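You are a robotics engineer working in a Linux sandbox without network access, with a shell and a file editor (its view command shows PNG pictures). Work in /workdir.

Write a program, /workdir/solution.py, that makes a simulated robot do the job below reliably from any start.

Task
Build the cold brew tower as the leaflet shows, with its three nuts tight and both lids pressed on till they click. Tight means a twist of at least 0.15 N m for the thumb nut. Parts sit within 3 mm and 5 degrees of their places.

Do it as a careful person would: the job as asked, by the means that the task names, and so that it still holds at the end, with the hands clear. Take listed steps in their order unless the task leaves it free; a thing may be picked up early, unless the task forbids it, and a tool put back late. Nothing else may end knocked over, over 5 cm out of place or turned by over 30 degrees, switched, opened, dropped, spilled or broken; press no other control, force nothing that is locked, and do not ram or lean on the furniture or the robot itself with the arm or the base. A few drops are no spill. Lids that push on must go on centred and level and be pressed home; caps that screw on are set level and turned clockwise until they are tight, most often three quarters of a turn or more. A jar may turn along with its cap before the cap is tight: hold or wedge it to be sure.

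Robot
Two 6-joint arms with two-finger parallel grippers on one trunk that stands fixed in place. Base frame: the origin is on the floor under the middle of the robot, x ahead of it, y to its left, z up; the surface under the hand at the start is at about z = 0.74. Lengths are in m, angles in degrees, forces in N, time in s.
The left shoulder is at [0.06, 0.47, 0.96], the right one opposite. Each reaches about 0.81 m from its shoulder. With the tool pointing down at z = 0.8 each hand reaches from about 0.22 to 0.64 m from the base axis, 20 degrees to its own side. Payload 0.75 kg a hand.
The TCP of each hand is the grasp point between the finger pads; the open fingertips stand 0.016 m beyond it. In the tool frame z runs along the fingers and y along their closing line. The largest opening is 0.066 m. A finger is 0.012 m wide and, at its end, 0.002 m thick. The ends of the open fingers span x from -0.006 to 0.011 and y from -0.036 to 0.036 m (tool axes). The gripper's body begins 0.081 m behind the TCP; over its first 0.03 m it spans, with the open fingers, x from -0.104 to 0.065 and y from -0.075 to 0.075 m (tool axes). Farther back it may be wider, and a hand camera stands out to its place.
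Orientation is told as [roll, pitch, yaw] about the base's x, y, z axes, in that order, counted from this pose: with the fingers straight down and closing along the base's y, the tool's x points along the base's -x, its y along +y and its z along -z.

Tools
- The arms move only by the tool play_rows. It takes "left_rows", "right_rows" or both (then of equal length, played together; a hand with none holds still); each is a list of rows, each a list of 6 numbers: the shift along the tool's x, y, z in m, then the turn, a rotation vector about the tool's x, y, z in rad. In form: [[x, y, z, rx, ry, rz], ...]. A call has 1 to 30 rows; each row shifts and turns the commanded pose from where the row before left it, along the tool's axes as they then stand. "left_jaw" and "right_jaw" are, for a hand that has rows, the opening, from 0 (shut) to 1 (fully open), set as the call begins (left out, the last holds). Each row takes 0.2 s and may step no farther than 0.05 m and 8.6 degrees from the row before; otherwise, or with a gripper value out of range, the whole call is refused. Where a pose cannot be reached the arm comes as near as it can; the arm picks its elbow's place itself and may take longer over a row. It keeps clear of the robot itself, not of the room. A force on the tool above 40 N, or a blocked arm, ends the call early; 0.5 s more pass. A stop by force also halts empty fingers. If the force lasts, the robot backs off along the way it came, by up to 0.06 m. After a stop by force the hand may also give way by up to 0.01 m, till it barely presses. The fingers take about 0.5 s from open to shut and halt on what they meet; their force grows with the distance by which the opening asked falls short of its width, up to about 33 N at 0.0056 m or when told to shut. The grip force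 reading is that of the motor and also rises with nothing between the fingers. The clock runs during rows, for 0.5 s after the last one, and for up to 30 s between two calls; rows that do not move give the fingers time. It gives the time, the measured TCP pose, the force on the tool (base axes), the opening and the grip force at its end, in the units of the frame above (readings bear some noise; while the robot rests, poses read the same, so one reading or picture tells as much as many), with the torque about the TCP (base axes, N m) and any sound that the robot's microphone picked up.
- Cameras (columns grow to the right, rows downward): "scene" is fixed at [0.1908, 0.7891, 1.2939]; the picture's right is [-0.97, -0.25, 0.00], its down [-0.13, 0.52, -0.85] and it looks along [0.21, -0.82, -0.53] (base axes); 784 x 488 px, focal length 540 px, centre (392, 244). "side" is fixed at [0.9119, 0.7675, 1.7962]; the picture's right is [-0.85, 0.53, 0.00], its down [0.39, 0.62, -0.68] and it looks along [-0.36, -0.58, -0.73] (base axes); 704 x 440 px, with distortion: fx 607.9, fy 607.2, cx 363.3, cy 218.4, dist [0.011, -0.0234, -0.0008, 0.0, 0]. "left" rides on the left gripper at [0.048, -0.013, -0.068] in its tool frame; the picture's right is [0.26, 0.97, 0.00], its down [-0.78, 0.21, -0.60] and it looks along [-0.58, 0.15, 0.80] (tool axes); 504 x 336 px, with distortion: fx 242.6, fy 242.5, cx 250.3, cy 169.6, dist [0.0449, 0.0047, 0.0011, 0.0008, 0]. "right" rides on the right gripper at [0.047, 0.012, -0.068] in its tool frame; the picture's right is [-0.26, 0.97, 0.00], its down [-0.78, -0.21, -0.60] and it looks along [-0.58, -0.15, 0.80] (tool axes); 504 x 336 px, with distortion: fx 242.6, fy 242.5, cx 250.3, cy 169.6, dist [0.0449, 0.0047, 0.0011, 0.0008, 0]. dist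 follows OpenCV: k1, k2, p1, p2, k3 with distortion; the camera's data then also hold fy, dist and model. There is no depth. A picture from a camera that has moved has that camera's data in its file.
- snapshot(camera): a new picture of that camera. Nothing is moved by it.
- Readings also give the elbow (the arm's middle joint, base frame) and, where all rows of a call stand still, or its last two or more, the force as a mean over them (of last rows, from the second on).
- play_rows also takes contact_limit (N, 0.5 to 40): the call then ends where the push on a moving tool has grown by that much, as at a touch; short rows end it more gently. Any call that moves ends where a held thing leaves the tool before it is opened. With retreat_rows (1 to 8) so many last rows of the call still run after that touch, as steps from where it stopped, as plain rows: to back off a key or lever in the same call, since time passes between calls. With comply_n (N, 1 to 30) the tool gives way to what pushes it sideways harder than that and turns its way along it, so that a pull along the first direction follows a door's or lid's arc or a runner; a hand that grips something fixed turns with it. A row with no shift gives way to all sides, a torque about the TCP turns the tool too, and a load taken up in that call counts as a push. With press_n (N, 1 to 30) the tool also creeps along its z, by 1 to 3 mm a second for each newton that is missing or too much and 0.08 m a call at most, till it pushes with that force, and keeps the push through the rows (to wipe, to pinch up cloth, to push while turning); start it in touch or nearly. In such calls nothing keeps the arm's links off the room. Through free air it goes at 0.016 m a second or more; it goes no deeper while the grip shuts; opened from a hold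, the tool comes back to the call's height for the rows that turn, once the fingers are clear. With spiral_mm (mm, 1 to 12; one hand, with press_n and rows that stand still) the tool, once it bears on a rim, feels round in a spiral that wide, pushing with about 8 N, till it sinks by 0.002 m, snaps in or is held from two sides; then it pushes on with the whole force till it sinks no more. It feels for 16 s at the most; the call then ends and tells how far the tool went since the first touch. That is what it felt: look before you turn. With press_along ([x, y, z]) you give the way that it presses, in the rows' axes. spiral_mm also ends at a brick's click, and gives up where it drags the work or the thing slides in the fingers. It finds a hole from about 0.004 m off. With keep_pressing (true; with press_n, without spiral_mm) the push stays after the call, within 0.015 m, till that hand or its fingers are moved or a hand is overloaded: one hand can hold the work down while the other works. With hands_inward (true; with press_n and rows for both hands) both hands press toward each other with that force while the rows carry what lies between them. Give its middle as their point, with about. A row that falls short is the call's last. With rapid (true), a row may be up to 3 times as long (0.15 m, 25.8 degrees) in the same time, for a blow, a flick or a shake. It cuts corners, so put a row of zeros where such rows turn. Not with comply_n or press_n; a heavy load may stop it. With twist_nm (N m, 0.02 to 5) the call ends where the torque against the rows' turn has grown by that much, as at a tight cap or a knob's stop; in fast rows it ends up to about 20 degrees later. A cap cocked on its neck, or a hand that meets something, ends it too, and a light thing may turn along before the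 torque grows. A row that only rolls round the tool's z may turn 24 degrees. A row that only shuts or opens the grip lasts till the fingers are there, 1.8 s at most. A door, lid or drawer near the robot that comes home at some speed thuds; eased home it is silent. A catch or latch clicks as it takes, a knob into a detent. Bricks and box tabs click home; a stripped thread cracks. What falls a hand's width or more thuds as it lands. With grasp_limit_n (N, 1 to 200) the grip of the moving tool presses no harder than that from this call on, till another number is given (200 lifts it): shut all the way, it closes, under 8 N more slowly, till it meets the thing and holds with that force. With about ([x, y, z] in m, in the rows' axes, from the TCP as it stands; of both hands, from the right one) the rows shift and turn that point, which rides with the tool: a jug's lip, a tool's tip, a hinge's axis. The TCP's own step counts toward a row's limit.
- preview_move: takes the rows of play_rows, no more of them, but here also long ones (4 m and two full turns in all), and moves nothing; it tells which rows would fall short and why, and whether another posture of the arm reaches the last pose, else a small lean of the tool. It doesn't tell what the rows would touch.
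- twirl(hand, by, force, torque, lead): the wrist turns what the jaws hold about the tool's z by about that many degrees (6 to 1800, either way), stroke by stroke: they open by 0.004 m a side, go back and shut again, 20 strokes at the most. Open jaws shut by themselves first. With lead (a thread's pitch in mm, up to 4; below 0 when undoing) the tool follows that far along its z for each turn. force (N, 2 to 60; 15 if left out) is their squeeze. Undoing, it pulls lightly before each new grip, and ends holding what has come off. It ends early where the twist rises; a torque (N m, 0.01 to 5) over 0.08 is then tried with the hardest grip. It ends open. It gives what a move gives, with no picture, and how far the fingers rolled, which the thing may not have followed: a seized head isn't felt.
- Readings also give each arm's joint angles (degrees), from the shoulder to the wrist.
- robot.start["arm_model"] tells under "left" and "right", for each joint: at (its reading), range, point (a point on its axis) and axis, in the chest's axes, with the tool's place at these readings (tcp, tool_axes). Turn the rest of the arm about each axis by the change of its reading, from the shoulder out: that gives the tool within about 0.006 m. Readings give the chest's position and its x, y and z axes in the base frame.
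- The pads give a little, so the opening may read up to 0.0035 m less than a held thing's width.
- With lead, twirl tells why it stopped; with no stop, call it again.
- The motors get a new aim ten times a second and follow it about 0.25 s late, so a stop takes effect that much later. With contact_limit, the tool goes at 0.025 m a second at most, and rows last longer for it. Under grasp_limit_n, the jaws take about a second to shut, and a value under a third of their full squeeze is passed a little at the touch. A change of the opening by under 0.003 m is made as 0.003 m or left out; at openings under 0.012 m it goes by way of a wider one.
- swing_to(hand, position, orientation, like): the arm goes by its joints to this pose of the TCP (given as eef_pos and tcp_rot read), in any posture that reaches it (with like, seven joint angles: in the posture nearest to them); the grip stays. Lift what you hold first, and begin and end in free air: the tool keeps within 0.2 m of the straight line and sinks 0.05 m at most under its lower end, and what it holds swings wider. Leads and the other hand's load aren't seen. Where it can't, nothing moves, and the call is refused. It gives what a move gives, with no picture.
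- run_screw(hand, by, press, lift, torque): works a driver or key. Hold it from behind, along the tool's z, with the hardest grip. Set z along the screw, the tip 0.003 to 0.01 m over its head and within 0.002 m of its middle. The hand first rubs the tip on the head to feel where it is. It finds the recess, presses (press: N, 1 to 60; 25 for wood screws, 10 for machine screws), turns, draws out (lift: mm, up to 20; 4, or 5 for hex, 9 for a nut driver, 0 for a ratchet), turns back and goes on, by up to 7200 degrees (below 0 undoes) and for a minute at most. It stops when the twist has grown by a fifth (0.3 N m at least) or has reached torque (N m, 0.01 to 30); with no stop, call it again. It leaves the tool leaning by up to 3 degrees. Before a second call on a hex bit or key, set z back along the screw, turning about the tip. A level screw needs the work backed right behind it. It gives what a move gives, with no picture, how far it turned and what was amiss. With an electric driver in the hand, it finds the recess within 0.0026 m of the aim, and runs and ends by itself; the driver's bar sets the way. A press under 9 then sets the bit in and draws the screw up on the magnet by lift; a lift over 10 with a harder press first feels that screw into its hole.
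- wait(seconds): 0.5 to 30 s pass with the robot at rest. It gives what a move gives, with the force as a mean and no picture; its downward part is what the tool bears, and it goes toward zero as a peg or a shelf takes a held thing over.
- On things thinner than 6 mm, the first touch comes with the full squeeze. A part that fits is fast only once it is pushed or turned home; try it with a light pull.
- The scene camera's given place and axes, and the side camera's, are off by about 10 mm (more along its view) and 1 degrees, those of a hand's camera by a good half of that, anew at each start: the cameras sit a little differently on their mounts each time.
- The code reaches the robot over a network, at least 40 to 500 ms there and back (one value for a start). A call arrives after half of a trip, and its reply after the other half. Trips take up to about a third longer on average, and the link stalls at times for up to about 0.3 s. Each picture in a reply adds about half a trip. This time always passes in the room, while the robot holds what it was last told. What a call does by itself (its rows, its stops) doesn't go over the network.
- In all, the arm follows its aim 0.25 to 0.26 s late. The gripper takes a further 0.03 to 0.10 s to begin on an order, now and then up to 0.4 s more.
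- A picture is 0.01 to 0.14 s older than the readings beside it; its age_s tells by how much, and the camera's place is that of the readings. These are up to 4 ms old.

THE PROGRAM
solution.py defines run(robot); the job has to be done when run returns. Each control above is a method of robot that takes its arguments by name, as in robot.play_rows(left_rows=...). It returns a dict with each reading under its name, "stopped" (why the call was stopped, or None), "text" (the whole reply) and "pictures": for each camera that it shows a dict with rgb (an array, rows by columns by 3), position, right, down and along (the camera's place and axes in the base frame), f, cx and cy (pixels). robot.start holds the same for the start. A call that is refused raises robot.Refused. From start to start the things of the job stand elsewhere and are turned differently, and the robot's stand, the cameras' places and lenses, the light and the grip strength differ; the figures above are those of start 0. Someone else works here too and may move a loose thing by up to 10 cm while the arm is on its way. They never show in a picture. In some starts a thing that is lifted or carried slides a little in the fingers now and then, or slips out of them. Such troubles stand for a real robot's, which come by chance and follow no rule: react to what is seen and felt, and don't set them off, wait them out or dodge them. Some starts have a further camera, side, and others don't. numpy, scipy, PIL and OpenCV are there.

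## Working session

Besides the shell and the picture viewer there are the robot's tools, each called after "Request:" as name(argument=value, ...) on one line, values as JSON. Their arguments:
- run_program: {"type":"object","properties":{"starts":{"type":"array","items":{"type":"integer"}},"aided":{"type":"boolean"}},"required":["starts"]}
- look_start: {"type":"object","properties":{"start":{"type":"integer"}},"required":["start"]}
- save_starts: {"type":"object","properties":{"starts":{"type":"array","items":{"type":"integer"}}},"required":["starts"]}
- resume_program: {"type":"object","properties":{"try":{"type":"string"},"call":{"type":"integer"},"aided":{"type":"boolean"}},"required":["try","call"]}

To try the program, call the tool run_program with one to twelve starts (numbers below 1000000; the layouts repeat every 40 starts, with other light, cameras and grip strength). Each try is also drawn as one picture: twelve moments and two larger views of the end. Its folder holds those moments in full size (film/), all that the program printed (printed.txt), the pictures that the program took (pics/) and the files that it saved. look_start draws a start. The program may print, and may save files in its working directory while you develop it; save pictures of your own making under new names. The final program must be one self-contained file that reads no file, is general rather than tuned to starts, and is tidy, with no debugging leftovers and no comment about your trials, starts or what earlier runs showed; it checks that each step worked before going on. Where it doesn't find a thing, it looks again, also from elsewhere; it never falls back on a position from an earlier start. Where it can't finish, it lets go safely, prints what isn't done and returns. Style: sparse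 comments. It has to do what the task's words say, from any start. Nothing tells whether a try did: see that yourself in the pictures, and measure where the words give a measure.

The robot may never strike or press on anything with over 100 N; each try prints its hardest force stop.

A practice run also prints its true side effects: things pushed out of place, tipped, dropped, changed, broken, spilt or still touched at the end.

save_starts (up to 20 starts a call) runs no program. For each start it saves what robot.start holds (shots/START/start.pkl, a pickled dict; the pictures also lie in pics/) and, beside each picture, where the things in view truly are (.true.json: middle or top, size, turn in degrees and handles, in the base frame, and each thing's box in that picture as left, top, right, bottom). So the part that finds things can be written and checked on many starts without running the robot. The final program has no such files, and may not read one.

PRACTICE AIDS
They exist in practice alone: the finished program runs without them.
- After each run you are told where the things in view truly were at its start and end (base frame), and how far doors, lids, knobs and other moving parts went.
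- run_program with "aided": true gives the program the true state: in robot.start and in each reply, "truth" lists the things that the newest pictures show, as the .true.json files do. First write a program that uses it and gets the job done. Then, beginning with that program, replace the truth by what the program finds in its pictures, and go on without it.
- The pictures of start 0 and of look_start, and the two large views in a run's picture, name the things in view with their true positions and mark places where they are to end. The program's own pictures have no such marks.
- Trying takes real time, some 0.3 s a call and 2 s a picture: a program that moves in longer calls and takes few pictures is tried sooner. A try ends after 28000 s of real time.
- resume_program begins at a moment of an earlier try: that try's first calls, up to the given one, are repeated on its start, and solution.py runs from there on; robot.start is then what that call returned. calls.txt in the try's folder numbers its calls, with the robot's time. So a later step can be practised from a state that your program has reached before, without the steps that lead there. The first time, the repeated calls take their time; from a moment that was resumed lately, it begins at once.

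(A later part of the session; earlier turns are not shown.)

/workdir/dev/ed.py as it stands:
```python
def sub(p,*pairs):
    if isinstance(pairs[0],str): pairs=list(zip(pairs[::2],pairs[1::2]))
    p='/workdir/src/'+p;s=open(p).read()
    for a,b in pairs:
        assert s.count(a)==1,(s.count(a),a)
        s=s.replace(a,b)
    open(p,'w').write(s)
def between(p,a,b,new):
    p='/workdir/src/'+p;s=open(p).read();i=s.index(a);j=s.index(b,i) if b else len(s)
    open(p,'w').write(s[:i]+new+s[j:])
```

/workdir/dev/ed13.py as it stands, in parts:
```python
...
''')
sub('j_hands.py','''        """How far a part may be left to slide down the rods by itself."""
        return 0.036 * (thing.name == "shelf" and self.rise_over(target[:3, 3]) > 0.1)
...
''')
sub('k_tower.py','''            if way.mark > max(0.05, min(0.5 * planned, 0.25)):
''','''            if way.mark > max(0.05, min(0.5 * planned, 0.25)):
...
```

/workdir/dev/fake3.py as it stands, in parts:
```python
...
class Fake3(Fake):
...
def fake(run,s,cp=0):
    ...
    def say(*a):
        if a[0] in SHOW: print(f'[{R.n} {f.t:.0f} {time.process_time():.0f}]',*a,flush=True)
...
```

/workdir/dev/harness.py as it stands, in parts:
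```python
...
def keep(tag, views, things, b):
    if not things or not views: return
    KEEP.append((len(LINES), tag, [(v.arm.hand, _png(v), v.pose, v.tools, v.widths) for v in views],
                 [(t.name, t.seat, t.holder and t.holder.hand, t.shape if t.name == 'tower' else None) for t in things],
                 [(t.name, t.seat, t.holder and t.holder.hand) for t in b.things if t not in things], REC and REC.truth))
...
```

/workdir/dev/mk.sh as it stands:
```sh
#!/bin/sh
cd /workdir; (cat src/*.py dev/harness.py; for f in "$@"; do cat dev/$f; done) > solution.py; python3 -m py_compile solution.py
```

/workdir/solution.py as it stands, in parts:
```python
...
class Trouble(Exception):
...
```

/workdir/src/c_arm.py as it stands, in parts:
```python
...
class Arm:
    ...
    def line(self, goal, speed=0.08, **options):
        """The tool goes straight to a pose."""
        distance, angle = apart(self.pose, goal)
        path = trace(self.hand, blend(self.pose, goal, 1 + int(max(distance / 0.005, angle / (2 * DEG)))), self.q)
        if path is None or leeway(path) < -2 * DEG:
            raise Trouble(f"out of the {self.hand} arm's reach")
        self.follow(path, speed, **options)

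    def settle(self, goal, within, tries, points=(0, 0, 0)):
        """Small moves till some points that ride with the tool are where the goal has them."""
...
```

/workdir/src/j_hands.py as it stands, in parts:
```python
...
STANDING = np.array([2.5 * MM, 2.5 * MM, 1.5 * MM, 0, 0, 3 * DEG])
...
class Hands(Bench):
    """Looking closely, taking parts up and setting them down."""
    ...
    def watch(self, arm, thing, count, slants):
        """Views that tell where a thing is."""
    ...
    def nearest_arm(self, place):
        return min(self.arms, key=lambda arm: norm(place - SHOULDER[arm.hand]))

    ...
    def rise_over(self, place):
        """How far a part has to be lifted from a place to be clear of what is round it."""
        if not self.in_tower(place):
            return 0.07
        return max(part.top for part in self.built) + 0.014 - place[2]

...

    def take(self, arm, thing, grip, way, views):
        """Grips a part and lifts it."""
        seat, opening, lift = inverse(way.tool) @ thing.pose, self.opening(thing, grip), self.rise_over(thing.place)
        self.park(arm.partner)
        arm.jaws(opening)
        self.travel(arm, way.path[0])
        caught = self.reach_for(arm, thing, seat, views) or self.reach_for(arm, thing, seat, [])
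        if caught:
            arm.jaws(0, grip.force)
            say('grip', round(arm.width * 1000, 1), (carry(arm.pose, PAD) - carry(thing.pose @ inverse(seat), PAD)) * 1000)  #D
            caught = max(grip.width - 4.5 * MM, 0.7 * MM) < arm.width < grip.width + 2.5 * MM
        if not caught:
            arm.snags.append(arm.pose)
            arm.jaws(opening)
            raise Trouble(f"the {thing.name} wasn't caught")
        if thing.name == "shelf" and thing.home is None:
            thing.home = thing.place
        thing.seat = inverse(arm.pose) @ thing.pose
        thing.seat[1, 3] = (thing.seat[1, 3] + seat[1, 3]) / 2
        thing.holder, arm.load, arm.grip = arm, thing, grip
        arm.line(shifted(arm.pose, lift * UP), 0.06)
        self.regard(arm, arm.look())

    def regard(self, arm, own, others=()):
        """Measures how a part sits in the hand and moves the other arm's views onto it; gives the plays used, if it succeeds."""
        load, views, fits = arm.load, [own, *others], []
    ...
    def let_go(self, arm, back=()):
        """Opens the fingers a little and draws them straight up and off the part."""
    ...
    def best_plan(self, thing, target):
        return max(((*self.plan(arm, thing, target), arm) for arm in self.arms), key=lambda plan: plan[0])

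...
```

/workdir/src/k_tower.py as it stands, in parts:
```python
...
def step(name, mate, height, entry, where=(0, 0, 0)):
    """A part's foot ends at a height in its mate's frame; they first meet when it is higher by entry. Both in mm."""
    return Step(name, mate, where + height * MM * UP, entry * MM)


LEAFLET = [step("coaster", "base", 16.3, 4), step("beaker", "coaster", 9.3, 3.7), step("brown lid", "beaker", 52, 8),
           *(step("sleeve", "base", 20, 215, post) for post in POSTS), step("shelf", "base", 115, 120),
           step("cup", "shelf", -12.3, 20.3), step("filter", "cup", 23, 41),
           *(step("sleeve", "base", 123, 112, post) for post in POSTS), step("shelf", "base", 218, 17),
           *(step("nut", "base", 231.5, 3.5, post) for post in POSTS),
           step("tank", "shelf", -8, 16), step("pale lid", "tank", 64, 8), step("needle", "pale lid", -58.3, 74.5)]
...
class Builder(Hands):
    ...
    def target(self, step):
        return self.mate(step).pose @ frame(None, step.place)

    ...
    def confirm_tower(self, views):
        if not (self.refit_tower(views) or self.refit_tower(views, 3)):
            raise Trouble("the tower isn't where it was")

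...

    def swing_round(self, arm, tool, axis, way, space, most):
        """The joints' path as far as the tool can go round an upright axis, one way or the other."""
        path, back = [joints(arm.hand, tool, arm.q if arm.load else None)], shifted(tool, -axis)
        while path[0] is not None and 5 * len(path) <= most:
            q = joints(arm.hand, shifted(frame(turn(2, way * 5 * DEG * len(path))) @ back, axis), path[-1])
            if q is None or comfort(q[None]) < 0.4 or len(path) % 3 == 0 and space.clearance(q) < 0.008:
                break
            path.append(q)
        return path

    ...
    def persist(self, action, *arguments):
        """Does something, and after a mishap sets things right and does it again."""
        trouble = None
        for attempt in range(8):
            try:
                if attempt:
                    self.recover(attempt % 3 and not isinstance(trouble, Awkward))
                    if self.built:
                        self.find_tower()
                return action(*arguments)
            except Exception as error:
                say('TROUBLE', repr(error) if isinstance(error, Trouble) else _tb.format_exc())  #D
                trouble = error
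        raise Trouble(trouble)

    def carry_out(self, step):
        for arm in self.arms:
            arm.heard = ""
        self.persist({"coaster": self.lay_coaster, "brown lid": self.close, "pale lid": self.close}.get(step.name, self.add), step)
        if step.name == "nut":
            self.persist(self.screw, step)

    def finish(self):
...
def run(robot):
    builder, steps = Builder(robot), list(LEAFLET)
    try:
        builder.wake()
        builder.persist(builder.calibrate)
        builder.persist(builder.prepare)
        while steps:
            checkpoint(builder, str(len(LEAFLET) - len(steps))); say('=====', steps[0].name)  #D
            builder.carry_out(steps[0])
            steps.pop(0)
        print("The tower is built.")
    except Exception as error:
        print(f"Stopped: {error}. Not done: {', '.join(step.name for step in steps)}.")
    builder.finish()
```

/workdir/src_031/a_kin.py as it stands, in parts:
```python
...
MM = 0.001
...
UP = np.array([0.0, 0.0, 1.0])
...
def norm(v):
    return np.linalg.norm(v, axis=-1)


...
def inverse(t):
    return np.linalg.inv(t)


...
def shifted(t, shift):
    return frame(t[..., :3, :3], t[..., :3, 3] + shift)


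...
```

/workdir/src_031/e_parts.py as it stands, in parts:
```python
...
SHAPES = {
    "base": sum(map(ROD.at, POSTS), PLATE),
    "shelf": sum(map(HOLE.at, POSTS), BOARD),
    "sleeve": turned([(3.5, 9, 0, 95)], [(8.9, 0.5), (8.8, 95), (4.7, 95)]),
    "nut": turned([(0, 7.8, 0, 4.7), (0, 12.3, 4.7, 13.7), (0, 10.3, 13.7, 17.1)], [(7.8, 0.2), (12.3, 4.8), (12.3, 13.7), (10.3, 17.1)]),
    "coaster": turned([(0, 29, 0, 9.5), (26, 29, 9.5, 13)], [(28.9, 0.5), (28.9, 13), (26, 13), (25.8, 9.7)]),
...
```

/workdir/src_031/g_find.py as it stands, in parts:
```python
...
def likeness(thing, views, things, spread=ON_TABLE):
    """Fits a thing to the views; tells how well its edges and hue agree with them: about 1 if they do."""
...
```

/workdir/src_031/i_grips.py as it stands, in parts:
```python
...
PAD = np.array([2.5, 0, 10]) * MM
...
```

```bash
cd /workdir; for s in 116 117 146 160 164 165 168; do echo == $s; awk '/===== brown/{p=1} /===== sleeve/{p=0} p' runs/031_start$s/say.txt | grep -E "\] (plan|probed|in\?|lower|CHECK |force|press)" | sed 's/np.float64//g; s/array//g' | sed -E 's/^\[([0-9]+) [0-9]+ [0-9]+\]/\1/; s/  +/ /g' | cut -c1-100; done
```

```text
== 116
281 plan brown lid right 0.75 (0.0155, 11, 0.018, ([ -6., 20., 127., 11., 42., -147.]))
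316 probed [ 0.66 -1.1 11.99] [ 0.79 0.24 -7.63] [-4.3 -4.4 3.6]
323 in? [ 0.51 -6.8 0.37]
324 lower -2 [0.22 2.44 1.49] [0.1 0.7 8.9]
333 CHECK brown lid 1.04 [ 0.8 2.79 -0.15] [-0.79 -0.06]
333 press right 0.45 13
343 force 3 [0.72 1.55 2.19] [0.1 0.9 2.7] 
344 force 6 [0.64 1.66 1.69] [-0.1 -0.9 7.1] 
345 force 9 [0.67 1.55 1.42] [ 1.3 1.8 11.3] 
346 force 12 [0.89 0.97 0.21] [ 2.1 2.2 16. ] snap
== 117
260 plan brown lid right 0.69 (0.0155, 12, 0.018, ([ 17., 12., 143., -16., 34., 145.]))
304 plan brown lid right 0.66 (0.0155, 12, 0.018, ([ 13., 12., 142., -15., 35., 146.]))
354 probed [ 0.27 0.09 12.19] [ 0.72 0.4 -7.46] [-4.6 -6.4 4.2]
363 in? [ 1.39 -6.76 0.75]
364 lower -2 [-0.41 -0.8 2.01] [1.3 4.2 1.3]
373 CHECK brown lid 1.09 [1.17 1.48 0.23] [-0.41 0.02]
373 press right 0.44 11
385 force 3 [-0.12 -0.06 2.01] [-0.8 -1.8 2.1] 
386 force 6 [-0.52 -0.63 1.21] [-0.8 -3.1 5.9] 
387 force 9 [-0.39 -0.26 0.29] [0.6 1.2 9.7] snap
== 146
317 plan brown lid right 0.72 (0.0155, 12, 0.018, ([ 16., 23., 122., -12., 45., 145.]))
364 probed [-0.15 -1.63 13.15] [ 0.47 0.96 -8.23] [1.3 0.4 6.6]
373 in? [ 1.97 -8.79 0.83]
374 lower -2 [-0.06 0.38 1.24] [-4.7 -5.1 2. ]
383 CHECK brown lid 0.95 [-0.6 1.58 0.2 ] [-0.86 0.37]
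383 press right 0.49 13
395 force 3 [ 0.71 -0.23 1.18] [-3. -4.3 3.3] 
396 force 6 [1.06 0.13 0.68] [0.4 1.6 8.2] 
397 force 9 [ 1.22 -0.04 -0.32] [ 1.8 2.1 11.3] snap
== 160
270 plan brown lid right 0.74 (0.0155, 12, 0.018, ([ 20., 19., 130., -13., 40., 145.]))
306 probed [-0.24 -0.39 11.62] [-1.23 0.27 -8.34] [-0.9 0.5 3.4]
315 in? [ 1.21 -9.37 1.45]
316 lower -2 [-0.57 -0.29 0.72] [-2.9 -5.4 0.3]
325 CHECK brown lid 1.05 [ 0.46 -1.42 0.14] [-0.16 0.17]
325 press left 0.63 45
335 force 3 [-0.13 -0.25 2.85] [ 0.1 -1.2 1.5] 
336 force 6 [-0.34 0.71 0.25] [-0.1 1.3 3.7] 
337 force 9 [ 0.15 0.63 -0.18] [ 0.6 -3.1 9.5] 
338 force 12 [-0.14 1.41 -1.18] [-1.9 2.6 12.4] snap
== 164
309 plan brown lid right 0.66 (0.0155, 12, 0.018, ([ 33., 30., 108., -11., 51., 143.]))
343 probed [-0.25 -0. 11.75] [ 0.01 -0.42 -8.21] [-1.7 -3.3 3.6]
349 in? [ 1.33 -8.08 1.04]
350 lower -2 [0.41 1.05 2.4 ] [3.4 6.4 0.5]
359 CHECK brown lid 1.15 [0.14 0.8 0.22] [0.58 1.25]
359 press left 0.57 45
368 force 3 [1.71 0. 2.83] [ 1.1 -0.5 2.1] 
369 force 6 [ 1.24 -0.03 0.92] [0.5 0.6 5.2] 
370 force 9 [ 0.91 -0.52 0.72] [ 1.4 -1.3 8. ] 
371 force 12 [-0.05 -1. -0.39] [ 0.9 -0.9 12.9] snap
== 165
280 plan brown lid right 0.71 (0.0155, 12, 0.018, ([ 13., 19., 130., -14., 40., 144.]))
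323 plan brown lid right 0.71 (0.0155, 12, 0.018, ([ 11., 20., 128., -12., 42., 147.]))
372 probed [-0.48 -0.55 11.5 ] [-0.33 0.13 -8.17] [-4. -5.3 0.8]
382 in? [ 1.94 -8.45 1. ]
383 lower -2 [-0.26 -0.52 0.54] [ 4.1 7.1 -0.8]
392 CHECK brown lid 1.15 [ 0.93 -1.02 -0.73] [-0.15 -0.48]
392 press right 0.59 45
405 force 3 [0.77 0.3 0.61] [1.3 1.8 3.6] 
406 force 6 [0.17 0.39 0.44] [-0.9 0.2 6.6] 
407 force 9 [0.11 0.51 0.53] [0.7 0. 9.4] 
408 force 12 [ 0.09 0.15 -0.93] [ 1.2 1.1 11.5] snap
== 168
250 plan brown lid left 0.0 None
278 plan brown lid left 0.5 (-0.0155, 12, 0.018, ([-44., 57., 53., -7., 59., 31.]))
325 probed [ 0.92 -0.28 11.38] [ 0.03 0.04 -8.6 ] [-0.1 -1.2 3.3]
334 in? [ 0.56 -8.41 1.36]
335 lower -2 [-0.76 -0.05 1.03] [ 4.3 -6.9 -0.6]
344 CHECK brown lid 1.18 [ 0.11 -0.28 0.05] [-0.88 -0.87]
344 press left 0.42 13
356 force 3 [ 0.24 -1.34 1.41] [-1.3 1. 2. ] 
357 force 6 [ 0.36 -1.21 1.08] [-1.2 1.6 5.1] 
358 force 9 [ 0.46 -0.98 0.1 ] [ 0.3 -0.6 10.4] snap
```

```bash
cd /workdir; for s in runs/031_start*; do echo -n "${s#runs/031_start} "; grep -E "CHECK (cup|filter|tank|needle|pale)" $s/say.txt | sed -E 's/^\[([0-9]+) [0-9]+ [0-9]+\] CHECK//; s/  +/ /g; s/\] \[.*$/]/' | tr '\n' '|'; echo; done
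```

```text
115  cup 1.54 [-0.74 0.44 -0.24]| filter 1.15 [ 0.11 0.53 -0.64]|
116  cup 1.19 [-0.2 -0.92 -0.2 ]| filter 1.2 [-0.71 0.93 -0.84]| tank 1.12 [-0.59 -0.27 0.04]| pale lid 1.07 [0.29 1.16 0.11]| needle 1.09 [-0.74 0.1 -0.35]|
117  cup 1.37 [0.32 0.88 0.14]| filter 1.07 [ 1.23 -1.29 -0.28]| tank 0.99 [0.05 1.11 0.07]| pale lid 1.09 [-0.85 -0.29 1.12]| needle 1.04 [-0.03 0.53 -0.4 ]|
118  cup 1.4 [-0.28 0.16 -0.06]|
146  cup 1.28 [0.59 0.32 0.12]| filter 1.16 [0.17 0.99 0.37]| tank 1.07 [-0.08 -0.01 0.05]| pale lid 1.07 [1.06 0.94 0.58]| needle 0.92 [-0.05 -0.23 -0.28]|
160  cup 1.35 [-0.07 -0.57 0.12]| filter 1.2 [-0.11 1.62 -0.85]| tank 1.04 [ 0.79 -1.08 0.17]| pale lid 1.19 [-0.02 1.12 0.77]| needle 0.95 [-0.75 -0.61 -0.26]|
162  cup 1.44 [-0.18 -0.61 0.15]| filter 1.18 [-0.04 -0.71 -1.07]| tank 0.37 [2.56 0.25 0.13]| tank 0.39 [-0.31 -3.35 -1.93]| tank 0.47 [-0.78 1.29 -0.8 ]| tank 0.45 [ 0.37 1.98 -0.21]| tank 0.44 [-0.43 1.79 0.5 ]| tank 0.38 [-0.36 1.36 0.62]| tank 0.45 [-2.02 -0.61 -2.18]| tank 0.38 [-0.4 -2.28 -2.96]| tank 0.48 [-0.25 -2.06 -0.65]| tank 0.56 [ 0.67 -2.33 -2.1 ]|
164  cup 1.3 [-0.78 0.31 0.08]| filter 1.2 [-1.45 1.23 -1.12]| tank 1.01 [ 0.51 -1.68 0.26]| pale lid 1.06 [0.18 1.47 0.29]| needle 1.05 [-0.5 -0.36 -0.42]|
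165  cup 1.22 [ 0.37 0.49 -0.13]| filter 1.03 [ 0.15 -0.62 -0.96]| tank 0.95 [ 1.88 -1.27 0.19]| pale lid 1.0 [-0.48 1.69 0.59]| needle 0.88 [ 0.32 -0.25 -0.14]|
168  cup 1.24 [ 0.27 -1.19 0.03]| filter 1.11 [-0.33 -0.48 -1.39]| tank 0.97 [-0.55 0.09 0.09]| pale lid 1.17 [ 0.26 -0.42 0.79]| needle 0.96 [ 0.2 1.05 -0.13]|
170  cup 1.46 [-1.26 -0.47 0.02]| filter 1.19 [ 1.15 0.37 -1.03]|
171  cup 1.43 [0.05 0.05 0.18]| filter 1.14 [ 0.13 0.23 -0.69]| tank 1.04 [ 1.25 -0.52 0.15]| pale lid 0.99 [-0.65 -0.03 1.02]| needle 0.98 [ 0.07 -0.07 -0.4 ]|
```

```bash
cd /workdir/dev; python3 - <<'E'
from ed import *
sub('j_hands.py','''    def take(self, arm, thing, grip, way, views):
        """Grips a part and lifts it."""
        seat, opening, lift = inverse(way.tool) @ thing.pose, self.opening(thing, grip), self.rise_over(thing.place)
''','''    def grasp(self, arm, thing, grip, way, views):
        seat, opening = inverse(way.tool) @ thing.pose, self.opening(thing, grip)
''','''        thing.holder, arm.load, arm.grip = arm, thing, grip
        arm.line(shifted(arm.pose, lift * UP), 0.06)
''','''        thing.holder, arm.load, arm.grip = arm, thing, grip

    def take(self, arm, thing, grip, way, views):
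        self.grasp(arm, thing, grip, way, views)
        arm.line(shifted(arm.pose, self.rise_over(thing.place) * UP), 0.06)
''')
sub('k_tower.py','''    def swing_round(self''','''    def draw_to_middle(self, lid):
        """Tells whether the beaker stands in the middle; if it doesn't, draws it there by its lid."""
        base, coaster, beaker = self.built
        views = self.watch(self.nearest_arm(lid.place), lid, 2, (30, 45, 60))
        self.confirm_tower(views)
        lid.seat = shifted(beaker.seat, LEAFLET[2].place)
        seen = likeness(lid, views, self.things, STANDING) > 0.55
        off = (lid.place - beaker.place) * [1, 1, 0] * seen
        beaker.seat = shifted(beaker.seat, off)
        lid.seat, middle = shifted(beaker.seat, LEAFLET[2].place), (base.place + coaster.place) / 2
        off = (lid.place - middle) * [1, 1, 0]
        say('MIDDLE', seen, off * 1000, (lid.place - base.place) * 1000); keep('middle', views, [lid], self)  #D
        if not seen or norm(off) < 1.5 * MM:
            return seen
        mark, grip, way, arm = self.best_plan(lid, shifted(lid.pose, -off))
        say('middle plan', arm.hand, round(mark, 2), grip and grip.aside)  #D
        if mark > 0.15:
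            was = lid.seat
            try:
                self.grasp(arm, lid, grip, way, views)
                arm.settle(shifted(arm.pose, 0.5 * MM * UP - off), 0.4 * MM, 4, PAD)
                beaker.seat = shifted(beaker.seat, -off)
            finally:
                if arm.load:
                    self.let_go(arm)
                lid.seat = was
        return False

    def centre(self):
        """Closing the beaker may shove it to the coaster's rim."""
        lid = self.built.pop()
        try:
            any(self.draw_to_middle(lid) for _ in range(3))
        finally:
            lid.seat, lid.astray = self.target(LEAFLET[2]), False
            self.built.append(lid)

    def swing_round(self''','''        if step.name == "nut":
            self.persist(self.screw, step)
''','''        if step.name == "brown lid":
            self.persist(self.centre)
        if step.name == "nut":
            self.persist(self.screw, step)
''')
E
cat r1.py; cat r2.py; cat noscrew.py; cat fake3.py; grep -n "CHECKPOINT [23]$" ../runs/031_start1{16,17,60,64}/say.txt
```

```text
def steps_from(path, indices):
    def go(robot):
        b = restore(robot, path)
        for a in b.arms: a.read(robot.start)
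        try:
            for i in indices:
                checkpoint(b, str(i)); say('=====', LEAFLET[i].name)
                b.carry_out(LEAFLET[i])
            checkpoint(b, 'end')
        except Exception as e: say('STOPPED', repr(e))
        b.finish()
    return harnessed(go)
run = steps_from('/workdir/runs/021_start4/cp_13.pkl', [13])
Builder.screw = lambda self, step: None
MAX_TROUBLE, MAX_REAL = 8, 4200
# dry run from a stored checkpoint: fake3.py RUN START FROM [TO]; vision is stubbed
from fake0 import *
class Fake3(Fake):
    turns=0;snap='';next=.006
    def play_rows(s,**kw):
        for h in SHOULDER:
            if h+'_jaw' in kw: s.w[h]=kw[h+'_jaw']*.066 or s.next
        o=super().play_rows(**kw)
        if 'twist_nm' in kw:
            s.turns+=1
            if s.turns>3: o['stopped']='stopped: the torque grew'
        return o
    def wait(s,seconds): s.t+=seconds;return s.reply()
    def reply(s):
        o=super().reply();o['heard']=s.snap
        for h in SHOULDER: o[h+'_wrist_torque']=[0,0,.07]
        return o
def fake(run,s,cp=0):
    f=Fake3(0);R=sol.REC=sol.Rec(f);b=sol.restore(R,f'/workdir/runs/0{run}_start{s}/cp_{cp}.pkl')
    for t in b.things: t.astray=False
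    for a in b.arms: f.q[a.hand]=a.reading-lag(a.hand,a.reading)[0]
    f.snapshot=lambda camera:{'pictures':{camera:dict(f.start['pictures'][camera],position=[9,9,9])}}
    sol.fit=lambda *a,**k:(.8,200);sol.likeness=lambda *a,**k:1.;sol.keep=lambda *a:0;sol.save=lambda *a:0
    sol.seek=lambda *a,**k:0
    sol.refine=lambda plays,parts,views,*a:(np.full((len(parts),len(views)),90.),np.full((len(parts),len(views)),100.))
    l0=sol.lag;sol.lag=lambda h,q:(l0(h,q)[0],0*l0(h,q)[1])
    t0=sol.Hands.take;h0=sol.Builder.hold_post;p0=sol.Builder.press
    def take(self,arm,thing,grip,*a): f.next=grip.width;return t0(self,arm,thing,grip,*a)
    def hold(self,arm,grip,*a): f.next=grip.width;h0(self,arm,grip,*a);f.next=.024 if grip.width>.01 else .006;f.turns=0
    def press(self,*a): f.snap='snap';p0(self,*a);f.snap=''
    sol.Hands.take=take;sol.Builder.hold_post=hold;sol.Builder.press=press
    def say(*a):
        if a[0] in SHOW: print(f'[{R.n} {f.t:.0f} {time.process_time():.0f}]',*a,flush=True)
    sol.say=say
    return b
SHOW=('making room','plan','slide','stand','press','TROUBLE','screw','relay','start thread','set down','viewpoints','bring')
if __name__=='__main__':
    run,s,n=map(int,sys.argv[1:4]);b=fake(run,s)
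    if n:
        b.stand()
        for st in LEAFLET[:n]:
            t=[t for t in b.things if t.name==st.name and t not in b.built][0];t.seat=b.target(st);b.built.append(t)
    for st in LEAFLET[n:int(sys.argv[4]) if len(sys.argv)>4 else None]: b.carry_out(st)
    b.finish();print('end',time.process_time())
../runs/031_start116/say.txt:56:[274 606 709] CHECKPOINT 2
../runs/031_start116/say.txt:86:[348 787 907] CHECKPOINT 3
../runs/031_start117/say.txt:52:[254 489 625] CHECKPOINT 2
../runs/031_start117/say.txt:101:[389 735 872] CHECKPOINT 3
../runs/031_start160/say.txt:55:[264 543 648] CHECKPOINT 2
../runs/031_start160/say.txt:86:[340 717 840] CHECKPOINT 3
../runs/031_start164/say.txt:69:[303 584 727] CHECKPOINT 2
../runs/031_start164/say.txt:101:[373 719 875] CHECKPOINT 3
```

```bash
cd /workdir/dev; python3 - <<'E'
from ed import *
sub('k_tower.py','''                trouble = error
        raise Trouble(trouble)
''','''                print(f"Mishap: {error}")
                trouble = error
        raise Trouble(trouble)
''','''            builder.carry_out(steps[0])
            steps.pop(0)
''','''            builder.carry_out(steps[0])
            print(f"Done: {steps.pop(0).name}")
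''')
E
cat > final.sh <<'E'
#!/bin/sh
cd /workdir; cat src/*.py | grep -v '#D$' > solution.py; python3 -m py_compile solution.py
E
chmod +x final.sh; ./final.sh; cd ..; python3 -m pyflakes solution.py 2>&1 | head; grep -nE "\bsay\b|keep\(|REC|_tb|checkpoint|dump_stock|#D" solution.py | head; wc solution.py; head -60 solution.py
```

```text
python3.13: No module named pyflakes
  2601  16104 131294 solution.py
"""Builds the cold brew tower with two arms, guided by the hand cameras."""
import collections
import contextlib
import functools
import itertools

import cv2
import numpy as np
from scipy import ndimage, sparse
from scipy.spatial import ConvexHull, cKDTree
from scipy.spatial.transform import Rotation

MM = 0.001
DEG = np.pi / 180
UP = np.array([0.0, 0.0, 1.0])
TABLE, TRAY = 0.74, 0.745


class Trouble(Exception):
    pass


class Halted(Trouble):
    pass


class NoWay(Trouble):
    pass


class Awkward(Trouble):
    """A part sits in the hand so that it has to be taken anew."""


# ---------------------------------------------------------------- kinematics

SHOULDER = {"left": np.array([0.06, 0.47, 0.96]), "right": np.array([0.06, -0.47, 0.96])}
SENSE = {"left": np.array([-1, 1, 1, -1, 1, -1.0]), "right": np.ones(6)}
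UPPER_ARM, FOREARM, HAND = np.array([0.05955, 0.0, 0.3]), 0.3, 0.19974
LOWEST = np.radians([-110, -60, 22, -160, -80, -162])
HIGHEST = np.radians([110, 68.5, 160, 160, 119, 162])
DOWN = np.diag([-1.0, 1.0, -1.0])


def norm(v):
    return np.linalg.norm(v, axis=-1)


def unit(v):
    return v / norm(v)[..., None]


def turn(axis, angle):
    c, s = np.cos(angle), np.sin(angle)
    i, j = (axis + 1) % 3, (axis + 2) % 3
    m = np.zeros(np.shape(angle) + (3, 3))
    m[..., axis, axis] = 1
    m[..., i, i], m[..., j, j], m[..., j, i], m[..., i, j] = c, c, s, -s
    return m
```

```bash
cd /workdir/dev; cat > fake4.py <<'E'
import fake3
from fake3 import *
fake3.SHOW=fake3.SHOW+('MIDDLE','middle plan','grip')
for s in (116,160,164,168):
    b=fake(31,s,3)
    g0=sol.Hands.grasp
    def grasp(self,arm,thing,grip,*a,g0=g0): arm.robot.r.next=grip.width; return g0(self,arm,thing,grip,*a)
    sol.Hands.grasp=grasp
    for t in b.things: t.shape=SHAPES[t.name]
    b.built[2].seat=shifted(b.built[2].seat,np.array([.002,.001,0]))
    b.persist(b.centre); print([t.name for t in b.built],[(t.place*1000).round(1) for t in b.built])
    sol.Hands.grasp=g0
E
OMP_NUM_THREADS=1 python3 fake4.py 2>&1 | tail -40
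```

```text
[356 13 2] MIDDLE True [3.69 0.25 0.  ] [ 3.91 -0.28 77.6 ]
[356 13 5] middle plan right 0.62 0.0155
[370 31 5] grip 21.0 [-1.43 -2.21 -2.52]
[385 58 6] MIDDLE True [0. 0. 0.] [ 0.22 -0.53 77.6 ]
['base', 'coaster', 'beaker', 'brown lid'] [array([ 362.9, -126.2,  741.2]), array([ 363.3, -127.3,  757.5]), array([ 363.1, -126.8,  766.8]), array([ 363. , -126.9,  818.8])]
[345 9 7] MIDDLE True [3.27 1.25 0.  ] [ 3.68  1.51 77.6 ]
[345 9 11] middle plan left 0.72 -0.0155
[359 31 11] grip 21.0 [ 0.24  1.7  -4.52]
[373 58 12] MIDDLE True [0. 0. 0.] [ 0.42  0.26 77.6 ]
['base', 'coaster', 'beaker', 'brown lid'] [array([336.7, -20.2, 741.4]), array([337.6, -19.6, 757.7]), array([337.2, -19.9, 767. ]), array([337.3, -19.8, 819. ])]
[379 17 14] MIDDLE True [2.92 1.63 0.  ] [ 3.29  1.64 77.6 ]
[379 17 17] middle plan left 0.63 -0.0155
[394 39 18] grip 21.0 [-0.62  0.76 -3.42]
[408 66 19] MIDDLE True [0. 0. 0.] [ 0.37  0.01 77.6 ]
['base', 'coaster', 'beaker', 'brown lid'] [array([337. , -20.6, 738.1]), array([337.7, -20.6, 754.4]), array([337.4, -20.6, 763.7]), array([337.9, -20.8, 815.7])]
[367 10 21] MIDDLE True [3.4  1.99 0.  ] [ 3.43  2.39 77.6 ]
[367 10 24] middle plan left 0.76 -0.0155
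[381 28 24] grip 21.0 [-0.18 -1.07  3.36]
[396 49 26] MIDDLE True [0. 0. 0.] [ 0.04  0.41 77.6 ]
['base', 'coaster', 'beaker', 'brown lid'] [array([367.6,  71.1, 740.2]), array([367.7,  71.9, 756.5]), array([367.7,  71.5, 765.8]), array([367.5,  71.6, 817.8])]
```

```bash
cd /workdir; rm -rf src_035; cp -r src src_035; dev/mk.sh full.py; tail -3 solution.py; df -h /workdir | tail -1; du -sh runs
```

```text
    if not hasattr(v, 'png'): v.png = cv2.imencode('.jpg', v.rgb, [cv2.IMWRITE_JPEG_QUALITY, 97, cv2.IMWRITE_JPEG_SAMPLING_FACTOR, cv2.IMWRITE_JPEG_SAMPLING_FACTOR_444])[1]
    return v.png
run = harnessed(run)
/dev/vda        252G   13G   69G  16% /
12G	runs
```

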